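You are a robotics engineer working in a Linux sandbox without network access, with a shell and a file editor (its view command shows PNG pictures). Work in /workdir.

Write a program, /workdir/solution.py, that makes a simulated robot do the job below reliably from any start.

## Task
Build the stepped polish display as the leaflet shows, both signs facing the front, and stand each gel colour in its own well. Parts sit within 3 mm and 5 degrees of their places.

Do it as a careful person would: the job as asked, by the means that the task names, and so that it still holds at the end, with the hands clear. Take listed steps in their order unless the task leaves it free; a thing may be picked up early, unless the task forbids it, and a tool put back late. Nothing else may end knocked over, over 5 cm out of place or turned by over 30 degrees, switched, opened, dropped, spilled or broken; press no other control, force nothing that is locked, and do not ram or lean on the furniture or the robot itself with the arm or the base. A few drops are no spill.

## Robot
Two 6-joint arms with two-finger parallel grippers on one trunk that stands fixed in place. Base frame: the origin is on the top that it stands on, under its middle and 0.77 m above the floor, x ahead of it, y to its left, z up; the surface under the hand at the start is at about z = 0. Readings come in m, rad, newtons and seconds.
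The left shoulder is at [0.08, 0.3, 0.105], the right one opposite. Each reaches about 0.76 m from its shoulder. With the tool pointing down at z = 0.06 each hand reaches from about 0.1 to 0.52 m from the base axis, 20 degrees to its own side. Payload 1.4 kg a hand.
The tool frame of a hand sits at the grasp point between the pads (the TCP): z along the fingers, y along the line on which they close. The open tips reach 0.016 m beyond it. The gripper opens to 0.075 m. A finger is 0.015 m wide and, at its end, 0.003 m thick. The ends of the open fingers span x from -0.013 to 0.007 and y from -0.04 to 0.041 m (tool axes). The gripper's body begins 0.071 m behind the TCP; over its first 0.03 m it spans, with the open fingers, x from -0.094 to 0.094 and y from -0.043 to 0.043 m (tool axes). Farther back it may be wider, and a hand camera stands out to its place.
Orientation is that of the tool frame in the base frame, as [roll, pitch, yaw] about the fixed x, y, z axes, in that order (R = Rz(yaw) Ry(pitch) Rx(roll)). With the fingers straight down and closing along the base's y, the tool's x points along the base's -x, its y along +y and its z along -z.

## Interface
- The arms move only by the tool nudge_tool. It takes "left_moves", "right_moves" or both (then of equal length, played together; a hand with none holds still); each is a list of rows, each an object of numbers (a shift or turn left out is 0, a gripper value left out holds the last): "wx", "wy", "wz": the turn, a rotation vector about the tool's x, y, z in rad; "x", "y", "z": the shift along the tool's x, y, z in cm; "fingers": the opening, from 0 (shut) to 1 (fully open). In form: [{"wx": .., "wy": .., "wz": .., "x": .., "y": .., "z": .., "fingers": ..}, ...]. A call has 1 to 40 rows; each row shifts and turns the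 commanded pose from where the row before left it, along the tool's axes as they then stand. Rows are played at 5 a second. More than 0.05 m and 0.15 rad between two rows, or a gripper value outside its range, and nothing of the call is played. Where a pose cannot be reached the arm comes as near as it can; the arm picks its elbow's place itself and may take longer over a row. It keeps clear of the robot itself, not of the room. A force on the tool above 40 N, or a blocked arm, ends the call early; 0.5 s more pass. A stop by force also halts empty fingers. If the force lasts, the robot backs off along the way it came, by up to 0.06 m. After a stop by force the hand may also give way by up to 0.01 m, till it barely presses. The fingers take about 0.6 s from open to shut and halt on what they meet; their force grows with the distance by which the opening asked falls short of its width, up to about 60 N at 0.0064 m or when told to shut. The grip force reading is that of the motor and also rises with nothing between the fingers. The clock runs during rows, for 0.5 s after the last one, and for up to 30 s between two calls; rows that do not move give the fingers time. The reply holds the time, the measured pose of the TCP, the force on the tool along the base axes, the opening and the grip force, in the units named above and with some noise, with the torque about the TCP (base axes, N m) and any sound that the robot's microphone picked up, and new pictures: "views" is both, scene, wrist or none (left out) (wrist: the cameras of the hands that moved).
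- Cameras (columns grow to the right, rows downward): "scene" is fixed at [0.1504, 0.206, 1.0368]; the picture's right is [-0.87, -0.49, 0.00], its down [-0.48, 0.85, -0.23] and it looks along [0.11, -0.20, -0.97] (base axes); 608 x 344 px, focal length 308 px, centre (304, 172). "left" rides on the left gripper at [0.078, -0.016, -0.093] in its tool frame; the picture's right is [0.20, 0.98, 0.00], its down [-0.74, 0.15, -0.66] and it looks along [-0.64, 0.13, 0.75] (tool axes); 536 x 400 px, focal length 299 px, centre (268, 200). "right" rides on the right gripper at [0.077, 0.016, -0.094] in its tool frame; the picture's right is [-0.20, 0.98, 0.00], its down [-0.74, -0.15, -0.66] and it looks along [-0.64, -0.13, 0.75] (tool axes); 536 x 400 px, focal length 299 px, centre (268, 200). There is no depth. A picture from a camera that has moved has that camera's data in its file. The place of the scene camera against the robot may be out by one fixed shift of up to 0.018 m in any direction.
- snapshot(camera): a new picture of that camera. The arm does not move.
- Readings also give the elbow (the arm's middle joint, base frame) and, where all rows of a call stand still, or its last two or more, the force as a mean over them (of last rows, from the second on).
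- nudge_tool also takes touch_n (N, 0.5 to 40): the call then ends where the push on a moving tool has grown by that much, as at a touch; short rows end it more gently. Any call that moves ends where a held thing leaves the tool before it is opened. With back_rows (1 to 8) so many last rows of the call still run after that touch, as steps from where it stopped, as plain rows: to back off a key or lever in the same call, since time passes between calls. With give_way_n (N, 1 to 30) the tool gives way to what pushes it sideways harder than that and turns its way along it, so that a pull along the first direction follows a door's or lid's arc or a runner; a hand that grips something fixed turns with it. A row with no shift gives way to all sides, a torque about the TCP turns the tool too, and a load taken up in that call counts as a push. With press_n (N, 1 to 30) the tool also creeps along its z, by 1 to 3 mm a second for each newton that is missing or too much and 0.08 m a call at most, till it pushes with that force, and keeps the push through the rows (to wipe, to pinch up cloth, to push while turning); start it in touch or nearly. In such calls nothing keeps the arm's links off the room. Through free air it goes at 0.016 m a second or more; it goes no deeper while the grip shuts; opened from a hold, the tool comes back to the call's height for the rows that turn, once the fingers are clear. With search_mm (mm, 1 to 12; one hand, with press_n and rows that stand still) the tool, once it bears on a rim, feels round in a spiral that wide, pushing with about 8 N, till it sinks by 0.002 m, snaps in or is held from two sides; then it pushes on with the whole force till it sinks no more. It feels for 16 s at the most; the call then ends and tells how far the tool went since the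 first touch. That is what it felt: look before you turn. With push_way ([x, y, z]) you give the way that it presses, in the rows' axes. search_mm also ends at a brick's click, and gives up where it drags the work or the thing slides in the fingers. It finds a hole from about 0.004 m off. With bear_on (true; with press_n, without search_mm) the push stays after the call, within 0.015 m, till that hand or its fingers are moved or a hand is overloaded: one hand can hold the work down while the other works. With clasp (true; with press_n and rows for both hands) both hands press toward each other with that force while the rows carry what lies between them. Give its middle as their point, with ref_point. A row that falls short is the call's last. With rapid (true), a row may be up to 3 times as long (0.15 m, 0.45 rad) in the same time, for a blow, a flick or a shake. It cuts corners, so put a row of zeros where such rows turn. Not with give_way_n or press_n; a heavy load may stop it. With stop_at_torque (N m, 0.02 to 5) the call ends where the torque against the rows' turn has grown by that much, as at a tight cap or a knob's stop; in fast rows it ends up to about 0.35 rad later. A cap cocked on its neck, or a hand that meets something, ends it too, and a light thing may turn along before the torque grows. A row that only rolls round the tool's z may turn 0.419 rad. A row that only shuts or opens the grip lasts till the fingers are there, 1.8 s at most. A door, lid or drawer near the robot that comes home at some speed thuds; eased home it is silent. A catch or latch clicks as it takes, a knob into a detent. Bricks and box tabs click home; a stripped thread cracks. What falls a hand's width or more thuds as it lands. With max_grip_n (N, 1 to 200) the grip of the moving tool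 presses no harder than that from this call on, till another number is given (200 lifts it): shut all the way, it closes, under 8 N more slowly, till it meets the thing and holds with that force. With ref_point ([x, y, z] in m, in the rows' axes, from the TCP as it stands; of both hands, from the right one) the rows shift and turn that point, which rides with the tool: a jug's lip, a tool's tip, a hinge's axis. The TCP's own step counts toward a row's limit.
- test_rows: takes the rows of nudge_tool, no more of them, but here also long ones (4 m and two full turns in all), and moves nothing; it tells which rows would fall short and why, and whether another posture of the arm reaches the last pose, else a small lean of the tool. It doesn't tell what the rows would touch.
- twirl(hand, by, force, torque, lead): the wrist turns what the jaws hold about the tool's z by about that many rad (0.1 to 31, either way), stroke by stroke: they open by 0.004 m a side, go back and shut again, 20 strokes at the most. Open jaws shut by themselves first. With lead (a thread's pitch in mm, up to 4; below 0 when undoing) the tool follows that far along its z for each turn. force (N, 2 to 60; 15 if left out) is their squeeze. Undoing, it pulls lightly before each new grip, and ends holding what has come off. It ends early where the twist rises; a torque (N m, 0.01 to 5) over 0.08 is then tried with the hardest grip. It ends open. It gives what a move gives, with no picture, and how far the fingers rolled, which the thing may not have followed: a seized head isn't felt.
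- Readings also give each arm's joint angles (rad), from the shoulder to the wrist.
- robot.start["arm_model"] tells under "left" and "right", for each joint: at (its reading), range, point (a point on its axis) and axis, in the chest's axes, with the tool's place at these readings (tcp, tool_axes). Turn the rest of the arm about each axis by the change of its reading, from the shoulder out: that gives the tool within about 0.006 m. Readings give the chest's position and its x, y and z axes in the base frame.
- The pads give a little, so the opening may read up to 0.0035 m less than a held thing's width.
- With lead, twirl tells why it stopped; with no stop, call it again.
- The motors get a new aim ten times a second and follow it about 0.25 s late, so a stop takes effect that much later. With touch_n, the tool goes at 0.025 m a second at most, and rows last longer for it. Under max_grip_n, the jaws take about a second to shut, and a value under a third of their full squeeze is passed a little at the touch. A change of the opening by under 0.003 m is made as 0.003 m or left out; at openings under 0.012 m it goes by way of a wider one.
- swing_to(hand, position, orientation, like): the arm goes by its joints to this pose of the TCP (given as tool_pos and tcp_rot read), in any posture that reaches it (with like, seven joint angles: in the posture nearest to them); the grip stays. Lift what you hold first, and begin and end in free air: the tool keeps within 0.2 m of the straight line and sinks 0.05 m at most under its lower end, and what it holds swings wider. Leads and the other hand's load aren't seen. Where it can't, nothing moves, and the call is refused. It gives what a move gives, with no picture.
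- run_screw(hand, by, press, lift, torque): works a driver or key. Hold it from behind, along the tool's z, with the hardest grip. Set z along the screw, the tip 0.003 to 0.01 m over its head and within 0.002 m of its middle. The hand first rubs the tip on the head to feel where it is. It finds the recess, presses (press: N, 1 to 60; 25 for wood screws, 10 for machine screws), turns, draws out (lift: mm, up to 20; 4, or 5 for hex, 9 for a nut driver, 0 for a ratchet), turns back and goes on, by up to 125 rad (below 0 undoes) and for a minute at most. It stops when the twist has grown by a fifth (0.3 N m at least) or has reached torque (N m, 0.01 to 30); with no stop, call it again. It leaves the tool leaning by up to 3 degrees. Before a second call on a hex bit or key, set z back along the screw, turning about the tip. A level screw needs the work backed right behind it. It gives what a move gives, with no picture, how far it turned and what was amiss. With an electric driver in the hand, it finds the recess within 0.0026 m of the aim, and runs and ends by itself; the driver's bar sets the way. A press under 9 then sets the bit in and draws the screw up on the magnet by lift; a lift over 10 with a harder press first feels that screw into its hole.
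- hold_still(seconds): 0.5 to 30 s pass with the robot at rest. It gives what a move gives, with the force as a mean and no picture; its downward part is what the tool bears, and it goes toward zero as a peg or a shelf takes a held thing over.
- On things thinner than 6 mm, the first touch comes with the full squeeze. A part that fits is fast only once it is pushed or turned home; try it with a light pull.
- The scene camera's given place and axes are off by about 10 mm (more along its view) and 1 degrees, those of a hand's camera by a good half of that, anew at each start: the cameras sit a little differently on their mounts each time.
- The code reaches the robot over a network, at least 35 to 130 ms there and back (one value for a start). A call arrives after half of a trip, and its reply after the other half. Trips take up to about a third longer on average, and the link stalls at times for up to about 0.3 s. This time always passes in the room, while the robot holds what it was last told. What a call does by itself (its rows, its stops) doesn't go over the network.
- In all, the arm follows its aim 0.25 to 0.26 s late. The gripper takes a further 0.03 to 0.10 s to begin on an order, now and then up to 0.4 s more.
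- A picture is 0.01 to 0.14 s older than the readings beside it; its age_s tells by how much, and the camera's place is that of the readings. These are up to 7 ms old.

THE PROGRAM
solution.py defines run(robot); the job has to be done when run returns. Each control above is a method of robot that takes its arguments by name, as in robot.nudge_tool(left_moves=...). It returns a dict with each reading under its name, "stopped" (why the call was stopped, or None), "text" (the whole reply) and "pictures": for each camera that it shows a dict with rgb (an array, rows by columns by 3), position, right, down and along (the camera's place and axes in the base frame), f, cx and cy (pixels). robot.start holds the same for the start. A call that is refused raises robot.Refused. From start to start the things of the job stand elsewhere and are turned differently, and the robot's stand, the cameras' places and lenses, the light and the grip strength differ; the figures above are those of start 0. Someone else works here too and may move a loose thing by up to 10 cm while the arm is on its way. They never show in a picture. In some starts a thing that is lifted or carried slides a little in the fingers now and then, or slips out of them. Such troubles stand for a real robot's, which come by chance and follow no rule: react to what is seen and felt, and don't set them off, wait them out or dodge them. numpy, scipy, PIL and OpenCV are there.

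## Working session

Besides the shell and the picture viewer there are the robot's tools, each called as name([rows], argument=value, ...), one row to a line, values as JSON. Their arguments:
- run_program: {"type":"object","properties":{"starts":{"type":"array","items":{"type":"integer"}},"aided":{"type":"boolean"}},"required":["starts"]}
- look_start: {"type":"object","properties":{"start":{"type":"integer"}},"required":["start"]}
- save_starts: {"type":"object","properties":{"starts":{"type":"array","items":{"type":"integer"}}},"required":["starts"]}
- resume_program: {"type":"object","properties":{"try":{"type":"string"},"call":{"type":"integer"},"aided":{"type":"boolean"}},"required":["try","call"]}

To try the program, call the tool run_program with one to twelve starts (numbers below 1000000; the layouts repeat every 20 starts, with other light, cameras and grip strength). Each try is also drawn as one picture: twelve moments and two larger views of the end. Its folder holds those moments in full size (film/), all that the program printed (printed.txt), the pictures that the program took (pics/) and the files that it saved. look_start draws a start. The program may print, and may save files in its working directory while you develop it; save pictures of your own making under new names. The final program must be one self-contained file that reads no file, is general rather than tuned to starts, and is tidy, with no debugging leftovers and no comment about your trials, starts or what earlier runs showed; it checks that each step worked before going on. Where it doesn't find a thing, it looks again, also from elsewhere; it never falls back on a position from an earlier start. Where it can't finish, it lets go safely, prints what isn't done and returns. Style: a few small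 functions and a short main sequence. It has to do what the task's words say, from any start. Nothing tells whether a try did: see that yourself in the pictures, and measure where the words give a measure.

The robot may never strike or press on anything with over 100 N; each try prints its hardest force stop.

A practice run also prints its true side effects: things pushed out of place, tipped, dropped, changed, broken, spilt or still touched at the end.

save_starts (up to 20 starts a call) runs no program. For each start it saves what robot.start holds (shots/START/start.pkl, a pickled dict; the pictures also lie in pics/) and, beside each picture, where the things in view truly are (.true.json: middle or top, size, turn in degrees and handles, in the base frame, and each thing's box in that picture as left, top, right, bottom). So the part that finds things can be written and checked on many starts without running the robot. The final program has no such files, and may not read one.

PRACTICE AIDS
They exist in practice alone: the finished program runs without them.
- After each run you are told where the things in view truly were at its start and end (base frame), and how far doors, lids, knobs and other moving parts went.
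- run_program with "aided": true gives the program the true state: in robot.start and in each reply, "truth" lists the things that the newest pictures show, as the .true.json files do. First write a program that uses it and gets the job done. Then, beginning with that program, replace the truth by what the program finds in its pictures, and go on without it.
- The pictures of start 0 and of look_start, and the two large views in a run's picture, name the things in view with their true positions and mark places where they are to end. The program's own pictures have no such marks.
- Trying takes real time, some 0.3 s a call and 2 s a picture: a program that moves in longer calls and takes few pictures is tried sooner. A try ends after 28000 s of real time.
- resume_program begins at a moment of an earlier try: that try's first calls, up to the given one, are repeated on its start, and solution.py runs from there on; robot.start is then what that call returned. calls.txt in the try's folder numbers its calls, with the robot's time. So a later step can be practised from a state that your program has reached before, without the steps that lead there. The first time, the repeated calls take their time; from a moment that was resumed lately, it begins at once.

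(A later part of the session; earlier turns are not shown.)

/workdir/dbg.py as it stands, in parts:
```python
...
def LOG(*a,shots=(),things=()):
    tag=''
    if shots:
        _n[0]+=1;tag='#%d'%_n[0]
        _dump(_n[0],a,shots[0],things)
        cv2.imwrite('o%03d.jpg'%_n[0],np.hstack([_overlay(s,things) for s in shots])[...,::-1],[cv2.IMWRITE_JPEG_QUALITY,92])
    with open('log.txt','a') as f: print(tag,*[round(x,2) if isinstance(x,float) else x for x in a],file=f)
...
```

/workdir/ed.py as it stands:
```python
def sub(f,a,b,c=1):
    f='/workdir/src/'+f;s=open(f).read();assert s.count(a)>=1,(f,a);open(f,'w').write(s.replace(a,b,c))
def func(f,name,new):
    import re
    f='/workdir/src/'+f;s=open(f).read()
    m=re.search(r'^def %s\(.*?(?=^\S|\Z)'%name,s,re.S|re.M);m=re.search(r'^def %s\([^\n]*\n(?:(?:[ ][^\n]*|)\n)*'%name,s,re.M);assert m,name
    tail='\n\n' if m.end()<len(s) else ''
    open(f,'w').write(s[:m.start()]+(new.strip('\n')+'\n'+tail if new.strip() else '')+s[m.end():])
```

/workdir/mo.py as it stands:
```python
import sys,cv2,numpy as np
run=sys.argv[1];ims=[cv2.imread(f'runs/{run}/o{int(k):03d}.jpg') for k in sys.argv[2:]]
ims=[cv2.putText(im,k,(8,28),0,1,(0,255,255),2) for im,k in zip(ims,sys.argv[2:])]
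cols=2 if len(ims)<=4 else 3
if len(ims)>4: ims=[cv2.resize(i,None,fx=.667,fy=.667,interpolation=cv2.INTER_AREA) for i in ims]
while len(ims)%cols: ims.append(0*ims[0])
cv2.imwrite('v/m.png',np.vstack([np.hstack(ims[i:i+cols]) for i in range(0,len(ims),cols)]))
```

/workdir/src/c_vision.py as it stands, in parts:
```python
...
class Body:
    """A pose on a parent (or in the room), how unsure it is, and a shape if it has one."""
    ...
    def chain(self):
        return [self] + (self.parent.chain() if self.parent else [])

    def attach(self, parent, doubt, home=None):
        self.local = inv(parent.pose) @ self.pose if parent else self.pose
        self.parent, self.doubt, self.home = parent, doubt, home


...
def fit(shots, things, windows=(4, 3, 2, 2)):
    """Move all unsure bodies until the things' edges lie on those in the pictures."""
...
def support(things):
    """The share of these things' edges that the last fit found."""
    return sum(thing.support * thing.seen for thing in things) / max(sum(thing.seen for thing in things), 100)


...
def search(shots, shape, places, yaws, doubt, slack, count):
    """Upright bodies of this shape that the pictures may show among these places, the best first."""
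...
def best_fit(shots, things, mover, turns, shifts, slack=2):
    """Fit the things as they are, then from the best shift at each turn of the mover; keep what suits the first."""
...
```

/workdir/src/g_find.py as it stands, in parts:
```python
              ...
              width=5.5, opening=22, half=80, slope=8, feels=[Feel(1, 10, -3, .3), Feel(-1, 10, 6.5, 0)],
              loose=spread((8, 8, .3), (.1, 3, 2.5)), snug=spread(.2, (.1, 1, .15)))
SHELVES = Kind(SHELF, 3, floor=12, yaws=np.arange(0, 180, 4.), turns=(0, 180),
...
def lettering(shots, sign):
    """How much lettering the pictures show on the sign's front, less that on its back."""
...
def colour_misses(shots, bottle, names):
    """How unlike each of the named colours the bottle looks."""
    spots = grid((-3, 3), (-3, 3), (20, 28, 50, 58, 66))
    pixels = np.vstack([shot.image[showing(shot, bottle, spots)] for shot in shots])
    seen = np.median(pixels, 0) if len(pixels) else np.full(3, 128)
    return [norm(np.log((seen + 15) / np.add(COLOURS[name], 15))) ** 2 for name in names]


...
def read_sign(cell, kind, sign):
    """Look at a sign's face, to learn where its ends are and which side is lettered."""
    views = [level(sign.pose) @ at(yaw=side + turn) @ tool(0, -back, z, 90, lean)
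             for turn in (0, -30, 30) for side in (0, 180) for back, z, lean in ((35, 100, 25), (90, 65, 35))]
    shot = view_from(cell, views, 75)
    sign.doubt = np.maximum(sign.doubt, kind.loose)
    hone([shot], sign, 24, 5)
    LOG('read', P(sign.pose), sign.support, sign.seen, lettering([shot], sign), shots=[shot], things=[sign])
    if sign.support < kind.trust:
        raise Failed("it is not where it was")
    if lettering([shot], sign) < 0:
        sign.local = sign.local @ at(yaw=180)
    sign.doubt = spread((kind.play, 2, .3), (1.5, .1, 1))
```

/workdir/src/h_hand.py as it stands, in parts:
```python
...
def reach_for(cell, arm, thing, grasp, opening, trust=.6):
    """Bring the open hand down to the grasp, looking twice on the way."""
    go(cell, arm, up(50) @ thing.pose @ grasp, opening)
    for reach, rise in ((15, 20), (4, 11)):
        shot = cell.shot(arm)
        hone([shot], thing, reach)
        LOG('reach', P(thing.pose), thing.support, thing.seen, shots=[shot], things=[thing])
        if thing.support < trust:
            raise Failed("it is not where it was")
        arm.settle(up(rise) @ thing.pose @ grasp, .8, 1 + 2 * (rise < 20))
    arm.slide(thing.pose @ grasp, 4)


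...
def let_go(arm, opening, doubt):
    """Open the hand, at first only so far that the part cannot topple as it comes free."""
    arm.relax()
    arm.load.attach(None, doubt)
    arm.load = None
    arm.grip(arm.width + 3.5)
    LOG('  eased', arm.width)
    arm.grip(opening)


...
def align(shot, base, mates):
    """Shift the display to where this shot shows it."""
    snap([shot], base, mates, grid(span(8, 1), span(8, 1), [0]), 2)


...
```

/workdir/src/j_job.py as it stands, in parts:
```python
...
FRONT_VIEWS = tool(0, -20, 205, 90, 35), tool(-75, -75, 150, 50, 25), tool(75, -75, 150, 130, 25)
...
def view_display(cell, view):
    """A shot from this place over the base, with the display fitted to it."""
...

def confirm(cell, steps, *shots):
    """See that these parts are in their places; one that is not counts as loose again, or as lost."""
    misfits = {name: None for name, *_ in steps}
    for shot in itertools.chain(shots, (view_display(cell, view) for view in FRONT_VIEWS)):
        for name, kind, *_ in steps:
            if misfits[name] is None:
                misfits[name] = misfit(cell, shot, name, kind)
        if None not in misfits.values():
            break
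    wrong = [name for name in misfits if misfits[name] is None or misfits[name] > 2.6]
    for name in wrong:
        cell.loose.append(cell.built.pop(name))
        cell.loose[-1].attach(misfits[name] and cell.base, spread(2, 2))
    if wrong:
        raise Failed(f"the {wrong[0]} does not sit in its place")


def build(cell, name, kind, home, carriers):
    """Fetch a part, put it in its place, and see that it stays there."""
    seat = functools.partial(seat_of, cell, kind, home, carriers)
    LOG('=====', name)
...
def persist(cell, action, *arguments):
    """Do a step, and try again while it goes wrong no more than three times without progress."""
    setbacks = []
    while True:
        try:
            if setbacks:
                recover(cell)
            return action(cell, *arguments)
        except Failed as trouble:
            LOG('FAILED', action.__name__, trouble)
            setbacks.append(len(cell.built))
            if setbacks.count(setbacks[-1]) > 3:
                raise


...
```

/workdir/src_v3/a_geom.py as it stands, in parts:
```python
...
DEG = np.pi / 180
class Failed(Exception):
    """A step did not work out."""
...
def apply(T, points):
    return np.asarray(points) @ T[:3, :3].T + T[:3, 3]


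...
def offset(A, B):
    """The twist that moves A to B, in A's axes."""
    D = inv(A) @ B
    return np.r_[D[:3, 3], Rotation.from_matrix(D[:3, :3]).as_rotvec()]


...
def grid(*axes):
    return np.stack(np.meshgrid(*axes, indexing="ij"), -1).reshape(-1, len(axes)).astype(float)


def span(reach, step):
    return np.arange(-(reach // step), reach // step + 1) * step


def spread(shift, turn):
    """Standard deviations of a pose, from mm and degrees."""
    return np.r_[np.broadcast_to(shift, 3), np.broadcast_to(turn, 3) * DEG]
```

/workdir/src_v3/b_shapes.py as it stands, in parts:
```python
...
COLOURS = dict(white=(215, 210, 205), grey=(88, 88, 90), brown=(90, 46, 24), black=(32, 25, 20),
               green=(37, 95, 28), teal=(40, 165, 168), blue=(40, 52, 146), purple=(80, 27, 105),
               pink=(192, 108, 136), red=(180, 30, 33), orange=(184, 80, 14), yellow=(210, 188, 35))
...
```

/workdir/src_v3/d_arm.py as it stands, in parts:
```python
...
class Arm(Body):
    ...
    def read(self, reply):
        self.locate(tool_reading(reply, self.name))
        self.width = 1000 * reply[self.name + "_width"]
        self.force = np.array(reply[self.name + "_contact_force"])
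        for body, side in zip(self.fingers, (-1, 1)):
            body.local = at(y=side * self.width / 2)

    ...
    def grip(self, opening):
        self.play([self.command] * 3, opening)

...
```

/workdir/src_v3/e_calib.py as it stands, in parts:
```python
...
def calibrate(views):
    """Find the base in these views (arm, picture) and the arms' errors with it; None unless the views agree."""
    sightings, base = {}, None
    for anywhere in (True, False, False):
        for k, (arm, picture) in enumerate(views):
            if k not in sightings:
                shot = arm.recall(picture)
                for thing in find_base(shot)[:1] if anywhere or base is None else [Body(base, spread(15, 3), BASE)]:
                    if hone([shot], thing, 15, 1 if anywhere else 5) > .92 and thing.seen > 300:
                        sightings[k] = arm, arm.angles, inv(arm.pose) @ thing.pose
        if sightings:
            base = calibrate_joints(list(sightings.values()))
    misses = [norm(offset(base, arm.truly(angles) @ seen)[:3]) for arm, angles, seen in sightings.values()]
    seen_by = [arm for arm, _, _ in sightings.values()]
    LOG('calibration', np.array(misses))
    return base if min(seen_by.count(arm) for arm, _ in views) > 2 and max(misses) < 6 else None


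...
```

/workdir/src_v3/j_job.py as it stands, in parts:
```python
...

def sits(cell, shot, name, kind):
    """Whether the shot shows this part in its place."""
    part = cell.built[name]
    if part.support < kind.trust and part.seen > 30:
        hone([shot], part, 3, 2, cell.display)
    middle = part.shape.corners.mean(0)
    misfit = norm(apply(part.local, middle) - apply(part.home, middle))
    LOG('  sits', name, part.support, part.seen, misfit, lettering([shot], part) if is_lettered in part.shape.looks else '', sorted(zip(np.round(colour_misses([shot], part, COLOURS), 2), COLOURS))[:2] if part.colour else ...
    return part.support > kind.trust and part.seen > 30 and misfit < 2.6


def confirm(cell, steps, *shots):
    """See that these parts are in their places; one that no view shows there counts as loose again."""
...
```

run_program(starts=[1,6])

```text
start 1: the program ran to its end; ended at 780 s after 756 calls; force stops 0; side effects: none; picture: runs/033_start1/film.png
truly, at the start (base frame, m): display base middle [0.22, -0.035, 0.008], turned 84.0 degrees; header sign middle [0.239, -0.575, 0.029], turned -165.0 degrees; price sign middle [0.38, 0.257, 0.022], turned -89.0 degrees; bottle shelf middle [0.175, 0.255, 0.02], turned -88.0 degrees; bottle shelf middle [0.248, 0.253, 0.02], turned -90.0 degrees; bottle shelf middle [0.321, 0.252, 0.02], turned -88.0 degrees; side panel middle [0.233, -0.524, 0.087], turned -75.0 degrees; side panel middle [0.22, -0.476, 0.087], turned -75.0 degrees; pink gel polish middle [0.307, -0.307, 0.04], turned -88.0 degrees; red gel polish middle [0.193, -0.37, 0.04], turned -88.0 degrees; orange gel polish middle [0.363, -0.247, 0.04], turned -88.0 degrees; yellow gel polish middle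 [0.249, -0.31, 0.04], turned -88.0 degrees; green gel polish middle [0.36, -0.375, 0.04], turned -15.0 degrees; teal gel polish middle [0.189, -0.254, 0.04], turned -88.0 degrees; blue gel polish middle [0.251, -0.368, 0.04], turned -88.0 degrees; purple gel polish middle [0.365, -0.305, 0.04], turned -88.0 degrees
truly, at the end (base frame, m): display base middle [0.253, -0.042, 0.008], turned -90.0 degrees; header sign middle [0.239, -0.575, 0.029], turned -165.0 degrees; price sign middle [0.38, 0.257, 0.022], turned -89.0 degrees; bottle shelf middle [0.175, 0.255, 0.02], turned -88.0 degrees; bottle shelf middle [0.248, 0.253, 0.02], turned -90.0 degrees; bottle shelf middle [0.321, 0.252, 0.02], turned -88.0 degrees; side panel middle [0.261, -0.137, 0.089], turned -90.0 degrees; side panel middle [0.262, 0.053, 0.089], turned -90.0 degrees; pink gel polish middle [0.307, -0.307, 0.04], turned -88.0 degrees; red gel polish middle [0.193, -0.37, 0.04], turned -88.0 degrees; orange gel polish middle [0.363, -0.247, 0.04], turned -88.0 degrees; yellow gel polish middle [0.249, -0.31, 0.04], turned -88.0 degrees; green gel polish middle [0.36, -0.375, 0.04], turned -15.0 degrees; teal gel polish middle [0.189, -0.254, 0.04], turned -88.0 degrees; blue gel polish middle [0.251, -0.368, 0.04], turned -88.0 degrees; purple gel polish middle [0.365, -0.305, 0.04], turned -88.0 degrees

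start 6: the program ran to its end; ended at 683 s after 594 calls; force stops 0; side effects: none; picture: runs/033_start6/film.png
truly, at the start (base frame, m): display base middle [0.219, 0.047, 0.008], turned -70.0 degrees; header sign middle [0.268, -0.481, 0.029], turned -166.0 degrees; price sign middle [0.381, 0.356, 0.022], turned -86.0 degrees; bottle shelf middle [0.176, 0.345, 0.02], turned -85.0 degrees; bottle shelf middle [0.249, 0.347, 0.02], turned -87.0 degrees; bottle shelf middle [0.322, 0.349, 0.02], turned -86.0 degrees; side panel middle [0.264, -0.43, 0.087], turned -76.0 degrees; side panel middle [0.252, -0.382, 0.087], turned -76.0 degrees; pink gel polish middle [0.304, -0.214, 0.04], turned -90.0 degrees; red gel polish middle [0.188, -0.272, 0.04], turned -90.0 degrees; orange gel polish middle [0.362, -0.156, 0.04], turned -90.0 degrees; yellow gel polish middle [0.246, -0.214, 0.04], turned -90.0 degrees; green gel polish middle [0.354, -0.27, 0.04], turned -86.0 degrees; teal gel polish middle [0.188, -0.156, 0.04], turned -90.0 degrees; blue gel polish middle [0.246, -0.272, 0.04], turned -90.0 degrees; purple gel polish middle [0.347, -0.207, 0.04], turned 171.0 degrees
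truly, at the end (base frame, m): display base middle [0.256, 0.033, 0.008], turned -91.0 degrees; header sign middle [0.268, -0.481, 0.029], turned -166.0 degrees; price sign middle [0.381, 0.356, 0.022], turned -86.0 degrees; bottle shelf middle [0.176, 0.345, 0.02], turned -85.0 degrees; bottle shelf middle [0.249, 0.347, 0.02], turned -87.0 degrees; bottle shelf middle [0.322, 0.349, 0.02], turned -86.0 degrees; side panel middle [0.262, -0.062, 0.089], turned -91.0 degrees; side panel middle [0.265, 0.128, 0.089], turned -91.0 degrees; pink gel polish middle [0.304, -0.214, 0.04], turned -90.0 degrees; red gel polish middle [0.188, -0.272, 0.04], turned -90.0 degrees; orange gel polish middle [0.362, -0.156, 0.04], turned -90.0 degrees; yellow gel polish middle [0.246, -0.214, 0.04], turned -90.0 degrees; green gel polish middle [0.354, -0.27, 0.04], turned -86.0 degrees; teal gel polish middle [0.188, -0.156, 0.04], turned -90.0 degrees; blue gel polish middle [0.246, -0.272, 0.04], turned -90.0 degrees; purple gel polish middle [0.347, -0.207, 0.04], turned 171.0 degrees
```

```bash
cd /workdir; for s in 1 6; do echo == $s; grep -E 'FAILED|eased|sits|TROUBLE|CRASH' runs/033_start$s/log.txt | cut -c1-120;  grep -c peck runs/033_start$s/log.txt; done; cat > slips.py <<'E'
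import sys,re,glob
for r in sorted(sum([glob.glob('runs/%s*'%a) for a in sys.argv[1:]],[])):
    try: L=open(r+'/log.txt').read().split('\n')
    except FileNotFoundError: continue
    name=''
    for l in L:
        if '=====' in l: name=l[7:]
        if ' held ' in l:
            v=[float(x) for x in re.findall(r'-?\d+\.\d*',l)]
            if v[0]<.55 or max(abs(x) for x in v[1:])>3: print(r[5:],name,l.strip())
        if re.search('FAILED|TROUBLE|CRASH',l): print(r[5:],name,l.strip()[:150])
E
python3 slips.py 033
```

```text
== 1
   eased 25.3
   eased 25.3
   eased 9.0
   sits left side panel 0.94 248 [0.14 0.04 0.03 0.   0.1  0.  ]  
   sits left side panel 0.97 229 [ 0.03  0.05  0.09  0.   -0.05  0.05]  
   eased 9.0
   sits left side panel 0.98 214 [ 0.33 -2.64  0.67  0.17 -3.14  0.12]  
 FAILED ex the left side panel does not sit in its place
   eased 9.0
   sits left side panel 0.94 185 [-0.15  0.02  0.08  0.01 -0.13 -0.07]  
   sits left side panel 0.97 225 [-0.04  0.04  0.05 -0.01 -0.1   0.09]  
   eased 9.0
   sits left side panel 0.75 210 [ 1.29 -8.63 -0.48 -7.97  6.37 -0.09]  
 FAILED ex the left side panel does not sit in its place
   eased 9.0
   sits left side panel 0.92 190 [-0.12  0.01  0.05  0.01 -0.13 -0.06]  
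   sits left side panel 0.97 224 [-0.04  0.04  0.05 -0.01 -0.09  0.09]  
   eased 9.0
   sits left side panel 0.91 204 [-0.17  0.01  0.08  0.   -0.2  -0.08]  
   eased 9.0
   sits left side panel 0.95 211 [-0.13  0.01  0.06  0.   -0.05 -0.11]  
   eased 9.0
   sits left side panel 0.95 183 [-0.15  0.03  0.11  0.01 -0.12 -0.08]  
   eased 9.0
   sits left side panel 0.94 195 [-0.15  0.01  0.09  0.01 -0.18 -0.08]  
   eased 9.0
   sits right side panel 0.92 249 [ 0.08 -0.01 -0.01  0.01  0.06  0.06]  
   sits right side panel 0.89 293 [ 0.04 -0.09 -0.08  0.01 -0.   -0.06]  
   eased 9.0
   sits right side panel 0.92 252 [0.09 0.02 0.04 0.   0.07 0.07]  
   eased 9.0
   sits right side panel 0.98 250 [ 1.26 -4.58 -0.21 -0.67  0.15 -0.05]  
 FAILED ex the right side panel does not sit in its place
   eased 9.0
   sits right side panel 0.91 242 [0.17 0.01 0.06 0.   0.1  0.11]  
   sits right side panel 0.97 293 [ 0.04 -0.03 -0.02 -0.01  0.19 -0.07]  
   eased 9.0
   sits right side panel 0.93 239 [ 0.14 -0.01  0.01  0.01  0.14  0.06]  
   eased 9.0
   sits right side panel 0.88 234 [ 0.12 -0.01  0.01  0.    0.02  0.11]  
   eased 9.0
   sits right side panel 0.96 228 [ 0.11 -1.7  -0.37 -0.03  2.86 -0.12]  
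 FAILED ex the right side panel does not sit in its place
   eased 9.0
   sits right side panel 0.92 253 [ 0.23 -0.02  0.02  0.    0.12  0.06]  
   sits right side panel 0.95 294 [ 0.08 -0.09 -0.09 -0.01  0.09 -0.09]  
   eased 9.0
   sits right side panel 1.0 223 [ 1.3  -1.38 -0.88 -0.89  0.02  0.04]  
38
== 6
   eased 25.4
   eased 9.0
   sits left side panel 0.89 241 [-0.02  0.05  0.04  0.01  0.06 -0.05]  
   sits left side panel 0.94 280 [ 0.    0.06  0.07 -0.01 -0.14  0.01]  
   eased 9.0
   sits left side panel 0.92 192 [-0.21  0.03  0.17  0.01  0.04 -0.09]  
   eased 9.0
   sits left side panel 0.95 178 [-0.19  0.03  0.15  0.01 -0.1  -0.08]  
   eased 9.0
   sits left side panel 0.97 179 [-0.2   0.04  0.16  0.    0.02 -0.1 ]  
   eased 9.0
   sits left side panel 0.93 189 [-0.18  0.04  0.16  0.01  0.05 -0.06]  
   eased 9.0
   sits left side panel 0.9 188 [-0.23  0.03  0.16  0.    0.05 -0.08]  
   eased 9.0
   sits left side panel 0.9 194 [-0.23  0.03  0.18  0.02 -0.04 -0.06]  
   eased 8.7
   sits right side panel 0.88 227 [ 0.14 -0.03 -0.01  0.01  0.13  0.08]  
   sits right side panel 0.7 213 [ 0.02 -0.    0.04  0.01  0.1  -0.07]  
   eased 9.0
   sits right side panel 0.88 245 [-0.   -0.03 -0.06  0.02  0.12  0.02]  
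   eased 9.0
   sits right side panel 0.91 239 [ 0.15 -0.03 -0.    0.02  0.23  0.07]  
   eased 9.0
   sits right side panel 0.88 242 [ 0.12 -0.03 -0.02  0.02  0.19  0.08]  
   eased 9.0
   sits right side panel 0.92 245 [ 0.03 -0.06 -0.08  0.02  0.16  0.  ]  
   eased 9.0
   sits right side panel 0.92 244 [ 0.11 -0.03 -0.02  0.01  0.2   0.03]  
   eased 9.0
   sits right side panel 0.88 251 [ 0.07 -0.05 -0.06  0.03  0.14 -0.01]  
29
033_start1 left side panel FAILED ex the left side panel does not sit in its place
033_start1 left side panel FAILED ex the left side panel does not sit in its place
033_start1 right side panel FAILED ex the right side panel does not sit in its place
033_start1 right side panel FAILED ex the right side panel does not sit in its place
033_start6 right side panel #64 held 0.87 143 [ 0.15  0.05 -5.4   0.09 -3.23  0.07]
```

```bash
cd /workdir; grep -B9 'FAILED ex' runs/033_start1/log.txt | cut -c1-140; python3 mo.py 033_start1 $(grep -B2 'FAILED ex' runs/033_start1/log.txt | grep -o '^#[0-9]*' | tr -d '#')
```

```text
#20 align [-2.66 -0.91 27.66 -0.09  0.72 -0.89] [0.99, 0.94]
#21 held 0.93 155 [-0.03 -0.02 -0.01  0.02  0.02 -0.02]
#22 align [-1.41 -2.86 19.68 -3.15  0.06 -0.2 ] [1.0, 0.92]
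     peck [ 1.47 -3.12 -4.18] [ 0.01 -3.  ] [ 0.2 -0.5  0.6]
     peck [ 0.37  0.85 -4.84] [1.46 3.38] [ 0.4 -1.8  0.9]
   push [1.33 0.85 0.81] [-0.31  0.86  1.04] [-0.9  0.2  3.2]
   eased 9.0
#23 free
   sits left side panel 0.98 214 [ 0.33 -2.64  0.67  0.17 -3.14  0.12]  
 FAILED ex the left side panel does not sit in its place
--
#37 align [-2.58 -0.84 27.99  0.14  0.48 -0.72] [1.0, 0.92]
#38 held 0.93 152 [ 0.06  0.01  0.02  0.02 -0.04 -0.03]
#39 align [-1.86 -1.98 20.22 -2.99  0.27 -0.04] [0.99, 0.93]
     peck [ 0.18 -2.55 -2.88] [ 0. -3.] [ 1.   0.1 -0.6]
     peck [ 0.08  0.07 -3.42] [0.17 3.95] [ 0.8 -1.9  0. ]
   push [0.45 0.55 1.1 ] [-0.85  0.56  1.  ] [-0.7 -0.5  1.3]
   eased 9.0
#40 free
   sits left side panel 0.75 210 [ 1.29 -8.63 -0.48 -7.97  6.37 -0.09]  
 FAILED ex the left side panel does not sit in its place
--
#104 held 0.95 148 [ 0.07  0.    0.1  -0.04  0.06  0.02]
#105 align [ 2.23 -5.44 19.27 -3.04 -0.17  0.03] [0.98, 0.0, 0.94]
     peck [-3.28 -0.06  1.11] [ 0. -3.] [-0.8 -0.7  0.6]
     peck [-0.04 -3.8  -2.06] [-0.28 -3.09] [0.2 0.9 0.2]
     peck [ 0.1   1.79 -2.95] [-0.04  2.7 ] [-0.6 -1.9 -2.2]
   push [-1.13  2.8   0.95] [0.04 2.81 0.29] [-0.9 -0.6  1.4]
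   eased 9.0
#106 free
   sits right side panel 0.98 250 [ 1.26 -4.58 -0.21 -0.67  0.15 -0.05]  
 FAILED ex the right side panel does not sit in its place
--
#136 align [ 4.38 -2.42 28.28 -0.31 -0.37  0.33] [1.0, 0.0, 0.93]
#137 held 0.95 149 [ 0.01  0.   -0.   -0.01  0.01  0.03]
#138 align [ 3.37 -5.81 19.36 -3.43 -0.3  -0.18] [0.99, 0.0, 0.96]
     peck [-0.48 -2.95 -2.42] [-0. -3.] [ 0.   0.7 -1.4]
     peck [ 0.24  2.18 -3.95] [-0.48  3.55] [0.1 0.8 0. ]
   push [-0.74  2.24  0.62] [0.56 2.24 0.61] [-0.9 -0.3  0.7]
   eased 9.0
#139 free
   sits right side panel 0.96 228 [ 0.11 -1.7  -0.37 -0.03  2.86 -0.12]  
 FAILED ex the right side panel does not sit in its place
```

View /workdir/v/m.png

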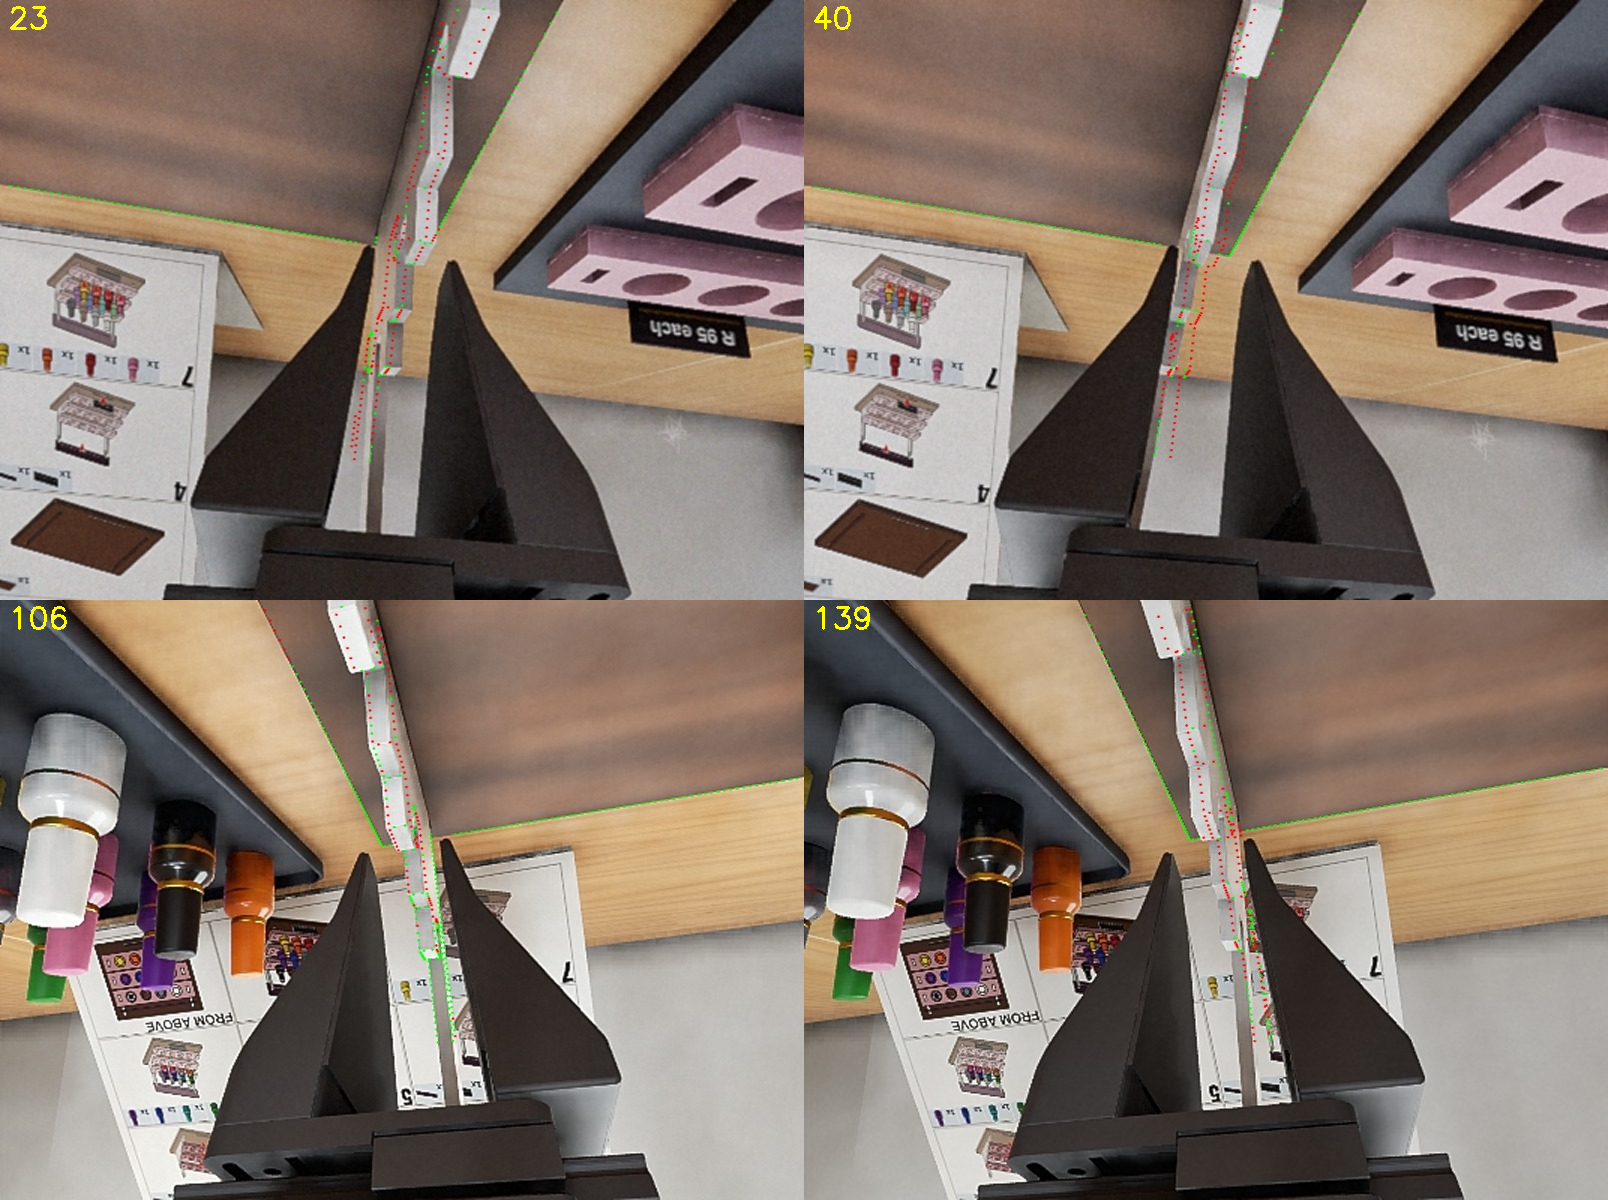

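```bash
cd /workdir; python3 - <<'E'
from ed import *
func('c_vision.py','hone','''
def hone(shots, thing, reach, sizes=(1, -1)):
    """Fit one thing that may be off by reach and turned by these multiples of its doubt; gives its support."""
    axes = [axis for axis in np.diag(thing.doubt[3:]) if norm(axis) > DEG]
    shifts = grid(*[span(d, max(1, reach / 8)) for d in np.minimum(reach, 3 * thing.doubt[:3])])
    turns = [np.zeros(3)] + [size * axis for size in sizes for axis in axes]
    return best_fit(shots, [thing], thing, turns, shifts, 2 + (reach > 12))
''')
sub('e_calib.py','hone([shot], thing, 15, 1 if anywhere else 5)','hone([shot], thing, 15, () if anywhere else (.6, -.6))')
sub('g_find.py','hone([shot], sign, 24, 5)','hone([shot], sign, 24)')
sub('h_hand.py','arm.grip(arm.width + 3.5)','arm.grip(arm.width + 2)')
sub('g_find.py','snug=spread(.2, (.1, 1, .15))','snug=spread(.25, (.1, 2, .15))')
func('j_job.py','misfit','''
def sits(cell, shot, name, kind):
    """Whether the shot shows this part in its place; where it shows it otherwise, the part is put there."""
    part = cell.built[name]
    if part.seen > 30 and part.support < .8:
        stray = Body(part.local, spread(3, 3), part.shape, cell.base)
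        if hone([shot], stray, 10, (1, -1, 2, -2)) > max(part.support + .15, kind.trust):
            part.local, part.support = stray.local, stray.support
    misfit = norm(apply(part.local, part.shape.corners) - apply(part.home, part.shape.corners), axis=1).max()
    LOG('  sits', name, part.support, part.seen, misfit, offset(part.home, part.local) / spread(1, 1), lettering([shot], part) if is_lettered in part.shape.looks else '', sorted(zip(np.round(colour_misses([shot], part, COLOURS), 2), COLOURS))[:2] if part.colour else '')
    return part.seen > 30 and part.support > kind.trust and misfit < 3.5
''')
func('j_job.py','confirm','''
def confirm(cell, steps, *shots):
    """See that these parts are in their places; one that no view shows there counts as loose again."""
    sightings = {}
    for shot in itertools.chain(shots, (view_display(cell, view) for view in FRONT_VIEWS)):
        steps = [step for step in steps if not sits(cell, shot, *step[:2])]
        if not steps:
            return
        for name, kind, *_ in steps:
            part = cell.built[name]
            if part.support > max(kind.trust, sightings.get(name, [0])[0]):
                sightings[name] = part.support, part.local
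            part.local = part.home
    for name, *_ in steps:
        part = cell.built.pop(name)
        part.attach(cell.base if name in sightings else None, spread(2, 2))
        part.local = sightings[name][1] if name in sightings else part.local
        cell.loose.append(part)
    raise Failed(f"the {name} does not sit in its place")
''')
sub('j_job.py','''    shot = cell.shot(arm)
    fit([shot], cell.display)
    LOG('free\'''','''    shot = cell.shot(arm)
    align(shot, cell.base, cell.display)
    fit([shot], cell.display)
    LOG('free\'''')
sub('j_job.py','no more than three times','no more than four times')
sub('j_job.py','setbacks.count(setbacks[-1]) > 3','setbacks.count(setbacks[-1]) > 4')
E
./build.sh empty.py
```

```text
(no output)
```

run_program(starts=[0,1,5,6,7,8])

```text
start 0: the program ran to its end; ended at 1433 s after 1125 calls; force stops 0; side effects: none; picture: runs/034_start0/film.png
truly, at the start (base frame, m): display base middle [0.286, 0.003, 0.008], turned 167.0 degrees; header sign middle [0.321, -0.511, 0.029], turned 179.0 degrees; price sign middle [0.436, 0.292, 0.022], turned -86.0 degrees; bottle shelf middle [0.231, 0.281, 0.02], turned -85.0 degrees; bottle shelf middle [0.304, 0.283, 0.02], turned -87.0 degrees; bottle shelf middle [0.378, 0.285, 0.02], turned -85.0 degrees; side panel middle [0.33, -0.461, 0.087], turned -91.0 degrees; side panel middle [0.33, -0.411, 0.087], turned -91.0 degrees; pink gel polish middle [0.354, -0.264, 0.04], turned -90.0 degrees; red gel polish middle [0.238, -0.322, 0.04], turned -90.0 degrees; orange gel polish middle [0.412, -0.206, 0.04], turned -90.0 degrees; yellow gel polish middle [0.296, -0.264, 0.04], turned -90.0 degrees; green gel polish middle [0.412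, -0.322, 0.04], turned -90.0 degrees; teal gel polish middle [0.238, -0.206, 0.04], turned -90.0 degrees; blue gel polish middle [0.296, -0.322, 0.04], turned -90.0 degrees; purple gel polish middle [0.396, -0.252, 0.04], turned 88.0 degrees
truly, at the end (base frame, m): display base middle [0.254, -0.005, 0.008], turned -90.0 degrees; header sign middle [0.332, -0.005, 0.166], turned -90.0 degrees; price sign middle [0.168, -0.005, 0.024], turned -90.0 degrees; bottle shelf middle [0.206, -0.004, 0.034], turned -90.0 degrees; bottle shelf middle [0.297, -0.004, 0.084], turned -90.0 degrees; bottle shelf middle [0.252, -0.004, 0.059], turned -90.0 degrees; side panel middle [0.262, -0.1, 0.088], turned -90.0 degrees; side panel middle [0.263, 0.09, 0.088], turned -90.0 degrees; pink gel polish middle [0.206, 0.059, 0.066], turned -61.0 degrees; red gel polish middle [0.207, 0.016, 0.066], turned -45.0 degrees; orange gel polish middle [0.207, -0.025, 0.066], turned -105.0 degrees; yellow gel polish middle [0.207, -0.067, 0.066], turned -90.0 degrees; green gel polish middle [0.253, 0.058, 0.091], turned -91.0 degrees; teal gel polish middle [0.253, 0.017, 0.091], turned -106.0 degrees; blue gel polish middle [0.253, -0.026, 0.091], turned -90.0 degrees; purple gel polish middle [0.251, -0.068, 0.091], turned 73.0 degrees
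The display is finished.

start 1: the program ran to its end; ended at 764 s after 503 calls; force stops 0; side effects: none; picture: runs/034_start1/film.png
truly, at the start (base frame, m): display base middle [0.22, -0.035, 0.008], turned 84.0 degrees; header sign middle [0.239, -0.575, 0.029], turned -165.0 degrees; price sign middle [0.38, 0.257, 0.022], turned -89.0 degrees; bottle shelf middle [0.175, 0.255, 0.02], turned -88.0 degrees; bottle shelf middle [0.248, 0.253, 0.02], turned -90.0 degrees; bottle shelf middle [0.321, 0.252, 0.02], turned -88.0 degrees; side panel middle [0.233, -0.524, 0.087], turned -75.0 degrees; side panel middle [0.22, -0.476, 0.087], turned -75.0 degrees; pink gel polish middle [0.307, -0.307, 0.04], turned -88.0 degrees; red gel polish middle [0.193, -0.37, 0.04], turned -88.0 degrees; orange gel polish middle [0.363, -0.247, 0.04], turned -88.0 degrees; yellow gel polish middle [0.249, -0.31, 0.04], turned -88.0 degrees; green gel polish middle [0.36, -0.375, 0.04], turned -15.0 degrees; teal gel polish middle [0.189, -0.254, 0.04], turned -88.0 degrees; blue gel polish middle [0.251, -0.368, 0.04], turned -88.0 degrees; purple gel polish middle [0.365, -0.305, 0.04], turned -88.0 degrees
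truly, at the end (base frame, m): display base middle [0.252, -0.04, 0.008], turned -90.0 degrees; header sign middle [0.239, -0.575, 0.029], turned -165.0 degrees; price sign middle [0.38, 0.257, 0.022], turned -89.0 degrees; bottle shelf middle [0.295, -0.04, 0.084], turned -90.0 degrees; bottle shelf middle [0.203, -0.04, 0.034], turned -90.0 degrees; bottle shelf middle [0.249, -0.04, 0.059], turned -90.0 degrees; side panel middle [0.26, -0.135, 0.089], turned -90.0 degrees; side panel middle [0.26, 0.055, 0.089], turned -90.0 degrees; pink gel polish middle [0.307, -0.307, 0.04], turned -88.0 degrees; red gel polish middle [0.193, -0.37, 0.04], turned -88.0 degrees; orange gel polish middle [0.363, -0.247, 0.04], turned -88.0 degrees; yellow gel polish middle [0.249, -0.31, 0.04], turned -88.0 degrees; green gel polish middle [0.36, -0.375, 0.04], turned -15.0 degrees; teal gel polish middle [0.189, -0.254, 0.04], turned -88.0 degrees; blue gel polish middle [0.251, -0.368, 0.04], turned -88.0 degrees; purple gel polish middle [0.365, -0.305, 0.04], turned -88.0 degrees
Stopped, because no grasp fits. Not done: header sign, price sign, white, grey, brown, black, green, teal, blue, purple, pink, red, orange, yellow

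start 5: the program ran to its end; ended at 1653 s after 1332 calls; force stops 0; side effects: none; picture: runs/034_start5/film.png
truly, at the start (base frame, m): display base middle [0.358, 0.002, 0.008], turned -93.0 degrees; header sign middle [0.31, -0.511, 0.029], turned 179.0 degrees; price sign middle [0.435, 0.281, 0.022], turned -90.0 degrees; bottle shelf middle [0.222, 0.32, 0.02], turned 97.0 degrees; bottle shelf middle [0.303, 0.281, 0.02], turned -91.0 degrees; bottle shelf middle [0.376, 0.278, 0.02], turned -90.0 degrees; side panel middle [0.319, -0.461, 0.087], turned -91.0 degrees; side panel middle [0.321, -0.411, 0.087], turned -91.0 degrees; pink gel polish middle [0.354, -0.264, 0.04], turned -90.0 degrees; red gel polish middle [0.238, -0.322, 0.04], turned -90.0 degrees; orange gel polish middle [0.412, -0.206, 0.04], turned -90.0 degrees; yellow gel polish middle [0.296, -0.264, 0.04], turned -90.0 degrees; green gel polish middle [0.412, -0.322, 0.04], turned -90.0 degrees; teal gel polish middle [0.238, -0.206, 0.04], turned -90.0 degrees; blue gel polish middle [0.296, -0.322, 0.04], turned -90.0 degrees; purple gel polish middle [0.412, -0.264, 0.04], turned -90.0 degrees
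truly, at the end (base frame, m): display base middle [0.255, -0.009, 0.008], turned -90.0 degrees; header sign middle [0.333, -0.009, 0.166], turned -90.0 degrees; price sign middle [0.168, -0.01, 0.024], turned -90.0 degrees; bottle shelf middle [0.298, -0.008, 0.084], turned -90.0 degrees; bottle shelf middle [0.252, -0.009, 0.059], turned -90.0 degrees; bottle shelf middle [0.207, -0.009, 0.034], turned -90.0 degrees; side panel middle [0.263, 0.086, 0.088], turned -90.0 degrees; side panel middle [0.264, -0.104, 0.088], turned -90.0 degrees; pink gel polish middle [0.207, 0.054, 0.066], turned -91.0 degrees; red gel polish middle [0.207, 0.013, 0.066], turned 8.0 degrees; orange gel polish middle [0.208, -0.03, 0.066], turned -103.0 degrees; yellow gel polish middle [0.207, -0.072, 0.066], turned -104.0 degrees; green gel polish middle [0.251, 0.053, 0.091], turned -90.0 degrees; teal gel polish middle [0.252, 0.011, 0.091], turned -106.0 degrees; blue gel polish middle [0.252, -0.031, 0.091], turned -74.0 degrees; purple gel polish middle [0.252, -0.073, 0.091], turned -75.0 degrees
Stopped, because the red does not sit in its place. Not done: red

start 6: the program ran to its end; ended at 1889 s after 1223 calls; force stops 0; side effects: none; picture: runs/034_start6/film.png
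truly, at the start (base frame, m): display base middle [0.219, 0.047, 0.008], turned -70.0 degrees; header sign middle [0.268, -0.481, 0.029], turned -166.0 degrees; price sign middle [0.381, 0.356, 0.022], turned -86.0 degrees; bottle shelf middle [0.176, 0.345, 0.02], turned -85.0 degrees; bottle shelf middle [0.249, 0.347, 0.02], turned -87.0 degrees; bottle shelf middle [0.322, 0.349, 0.02], turned -86.0 degrees; side panel middle [0.264, -0.43, 0.087], turned -76.0 degrees; side panel middle [0.252, -0.382, 0.087], turned -76.0 degrees; pink gel polish middle [0.304, -0.214, 0.04], turned -90.0 degrees; red gel polish middle [0.188, -0.272, 0.04], turned -90.0 degrees; orange gel polish middle [0.362, -0.156, 0.04], turned -90.0 degrees; yellow gel polish middle [0.246, -0.214, 0.04], turned -90.0 degrees; green gel polish middle [0.354, -0.27, 0.04], turned -86.0 degrees; teal gel polish middle [0.188, -0.156, 0.04], turned -90.0 degrees; blue gel polish middle [0.246, -0.272, 0.04], turned -90.0 degrees; purple gel polish middle [0.347, -0.207, 0.04], turned 171.0 degrees
truly, at the end (base frame, m): display base middle [0.256, 0.033, 0.008], turned -90.0 degrees; header sign middle [0.333, 0.033, 0.166], turned -90.0 degrees; price sign middle [0.169, 0.034, 0.024], turned -90.0 degrees; bottle shelf middle [0.299, 0.033, 0.084], turned 90.0 degrees; bottle shelf middle [0.207, 0.034, 0.034], turned 90.0 degrees; bottle shelf middle [0.253, 0.034, 0.059], turned 90.0 degrees; side panel middle [0.264, -0.061, 0.089], turned -90.0 degrees; side panel middle [0.265, 0.129, 0.089], turned -90.0 degrees; pink gel polish middle [0.304, -0.214, 0.04], turned -90.0 degrees; red gel polish middle [0.188, -0.272, 0.04], turned -90.0 degrees; orange gel polish middle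 [0.362, -0.156, 0.04], turned -90.0 degrees; yellow gel polish middle [0.246, -0.214, 0.04], turned -90.0 degrees; green gel polish middle [0.354, -0.27, 0.04], turned -86.0 degrees; teal gel polish middle [0.188, -0.156, 0.04], turned -90.0 degrees; blue gel polish middle [0.246, -0.272, 0.04], turned -90.0 degrees; purple gel polish middle [0.347, -0.207, 0.04], turned 171.0 degrees
Stopped, because its place is out of reach. Not done: white, grey, brown, black, green, teal, blue, purple, pink, red, orange, yellow

start 7: the program ran to its end; ended at 618 s after 410 calls; force stops 0; side effects: none; picture: runs/034_start7/film.png
truly, at the start (base frame, m): display base middle [0.31, -0.004, 0.008], turned 94.0 degrees; header sign middle [0.274, -0.51, 0.029], turned 180.0 degrees; price sign middle [0.381, 0.291, 0.022], turned -88.0 degrees; bottle shelf middle [0.176, 0.285, 0.02], turned -87.0 degrees; bottle shelf middle [0.249, 0.286, 0.02], turned -89.0 degrees; bottle shelf middle [0.322, 0.286, 0.02], turned -87.0 degrees; side panel middle [0.282, -0.46, 0.087], turned -90.0 degrees; side panel middle [0.282, -0.41, 0.087], turned -90.0 degrees; pink gel polish middle [0.308, -0.26, 0.04], turned -89.0 degrees; red gel polish middle [0.193, -0.32, 0.04], turned -89.0 degrees; orange gel polish middle [0.365, -0.201, 0.04], turned -89.0 degrees; yellow gel polish middle [0.25, -0.261, 0.04], turned -89.0 degrees; green gel polish middle [0.367, -0.317, 0.04], turned -89.0 degrees; teal gel polish middle [0.191, -0.204, 0.04], turned -89.0 degrees; blue gel polish middle [0.251, -0.319, 0.04], turned -89.0 degrees; purple gel polish middle [0.366, -0.259, 0.04], turned -89.0 degrees
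truly, at the end (base frame, m): display base middle [0.251, -0.004, 0.008], turned -90.0 degrees; header sign middle [0.274, -0.509, 0.029], turned 180.0 degrees; price sign middle [0.381, 0.291, 0.022], turned -88.0 degrees; bottle shelf middle [0.178, 0.286, 0.02], turned -87.0 degrees; bottle shelf middle [0.249, -0.003, 0.059], turned -90.0 degrees; bottle shelf middle [0.203, -0.004, 0.034], turned -90.0 degrees; side panel middle [0.26, -0.099, 0.089], turned -90.0 degrees; side panel middle [0.259, 0.092, 0.089], turned -90.0 degrees; pink gel polish middle [0.308, -0.26, 0.04], turned -89.0 degrees; red gel polish middle [0.193, -0.32, 0.04], turned -89.0 degrees; orange gel polish middle [0.365, -0.201, 0.04], turned -89.0 degrees; yellow gel polish middle [0.25, -0.261, 0.04], turned -89.0 degrees; green gel polish middle [0.367, -0.317, 0.04], turned -89.0 degrees; teal gel polish middle [0.191, -0.204, 0.04], turned -89.0 degrees; blue gel polish middle [0.251, -0.319, 0.04], turned -89.0 degrees; purple gel polish middle [0.366, -0.259, 0.04], turned -89.0 degrees
Stopped, because its place is out of reach. Not done: back shelf, header sign, price sign, white, grey, brown, black, green, teal, blue, purple, pink, red, orange, yellow

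start 8: the program ran to its end; ended at 600 s after 315 calls; force stops 0; side effects: none; picture: runs/034_start8/film.png
truly, at the start (base frame, m): display base middle [0.3, 0.067, 0.008], turned -1.0 degrees; header sign middle [0.347, -0.464, 0.029], turned -178.0 degrees; price sign middle [0.434, 0.339, 0.022], turned -94.0 degrees; bottle shelf middle [0.23, 0.357, 0.02], turned -93.0 degrees; bottle shelf middle [0.302, 0.349, 0.02], turned -95.0 degrees; bottle shelf middle [0.375, 0.341, 0.02], turned -94.0 degrees; side panel middle [0.353, -0.414, 0.087], turned -88.0 degrees; side panel middle [0.351, -0.374, 0.086], turned -88.0 degrees; pink gel polish middle [0.365, -0.211, 0.04], turned -90.0 degrees; red gel polish middle [0.249, -0.269, 0.04], turned -90.0 degrees; orange gel polish middle [0.422, -0.153, 0.04], turned -90.0 degrees; yellow gel polish middle [0.307, -0.224, 0.04], turned 107.0 degrees; green gel polish middle [0.423, -0.269, 0.04], turned -90.0 degrees; teal gel polish middle [0.248, -0.153, 0.04], turned -90.0 degrees; blue gel polish middle [0.307, -0.269, 0.04], turned -90.0 degrees; purple gel polish middle [0.422, -0.211, 0.04], turned -90.0 degrees
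truly, at the end (base frame, m): display base middle [0.3, 0.067, 0.008], turned -1.0 degrees; header sign middle [0.347, -0.464, 0.029], turned -178.0 degrees; price sign middle [0.434, 0.339, 0.022], turned -94.0 degrees; bottle shelf middle [0.23, 0.357, 0.02], turned -93.0 degrees; bottle shelf middle [0.302, 0.349, 0.02], turned -95.0 degrees; bottle shelf middle [0.375, 0.341, 0.02], turned -94.0 degrees; side panel middle [0.353, -0.414, 0.087], turned -88.0 degrees; side panel middle [0.351, -0.374, 0.086], turned -88.0 degrees; pink gel polish middle [0.365, -0.211, 0.04], turned -90.0 degrees; red gel polish middle [0.249, -0.269, 0.04], turned -90.0 degrees; orange gel polish middle [0.422, -0.153, 0.04], turned -90.0 degrees; yellow gel polish middle [0.307, -0.224, 0.04], turned 107.0 degrees; green gel polish middle [0.423, -0.269, 0.04], turned -90.0 degrees; teal gel polish middle [0.248, -0.153, 0.04], turned -90.0 degrees; blue gel polish middle [0.307, -0.269, 0.04], turned -90.0 degrees; purple gel polish middle [0.422, -0.211, 0.04], turned -90.0 degrees
Stopped, because the fingers missed it. Not done: left side panel, right side panel, front shelf, middle shelf, back shelf, header sign, price sign, white, grey, brown, black, green, teal, blue, purple, pink, red, orange, yellow
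```

```bash
cd /workdir; python3 slips.py 034; for s in 0 1 5 6 7 8; do echo == $s; grep -E 'TEST| go ' runs/034_start$s/log.txt | cut -c1-260 | head -5; done
```

```text
034_start0  TROUBLE left stopped in row 2 (left hand): the held thing left the tool; the commanded pose is now the measured one (361.9 26.7 93.2 y116.6 t162.9) (358.8 32.5 91.3 y120.6 t162.8)
034_start0  TROUBLE left stopped in row 2 (left hand): the held thing left the tool; the commanded pose is now the measured one (361.9 26.7 93.2 y116.6 t162.9) (3
== 0
 go left (373.6 283.5 60.0 y95.3 t167.8) (244.0 -5.9 105.5 y89.6 t167.9) -0.45 [20. 10.]
 FAILED complete it did not go in
== 1
== 5
 go left (370.2 279.5 59.3 y90.5 t178.6) (199.2 -8.6 81.2 y90.3 t179.4) -0.45 [20. 10.]
== 6
 TEST left hand would fall short: row 15 (row 15: the arm would meet the robot's body; short by 0.02 m and 0.0 rad; another posture of the arm reaches the last pose) (172.0 366.5 31.0 y-86.7 t156.1)
 FAILED complete it did not go in
 FAILED complete it did not go in
 FAILED complete it did not go in
 go left (383.9 350.5 41.5 y93.2 t176.1) (230.0 300.0 200.0 y170.0 t158.0) -0.54 [ 4. 20.]
== 7
 go left (180.7 242.8 64.5 y93.7 t179.8) (248.5 328.3 60.5 y-88.3 t179.9) -7 [20 20]
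== 8Traceback (most recent call last):
  File "/workdir/slips.py", line 10, in <module>
    if v[0]<.55 or max(abs(x) for x in v[1:])>3: print(r[5:],name,l.strip())
       ~^^^
IndexError: list index out of range
```

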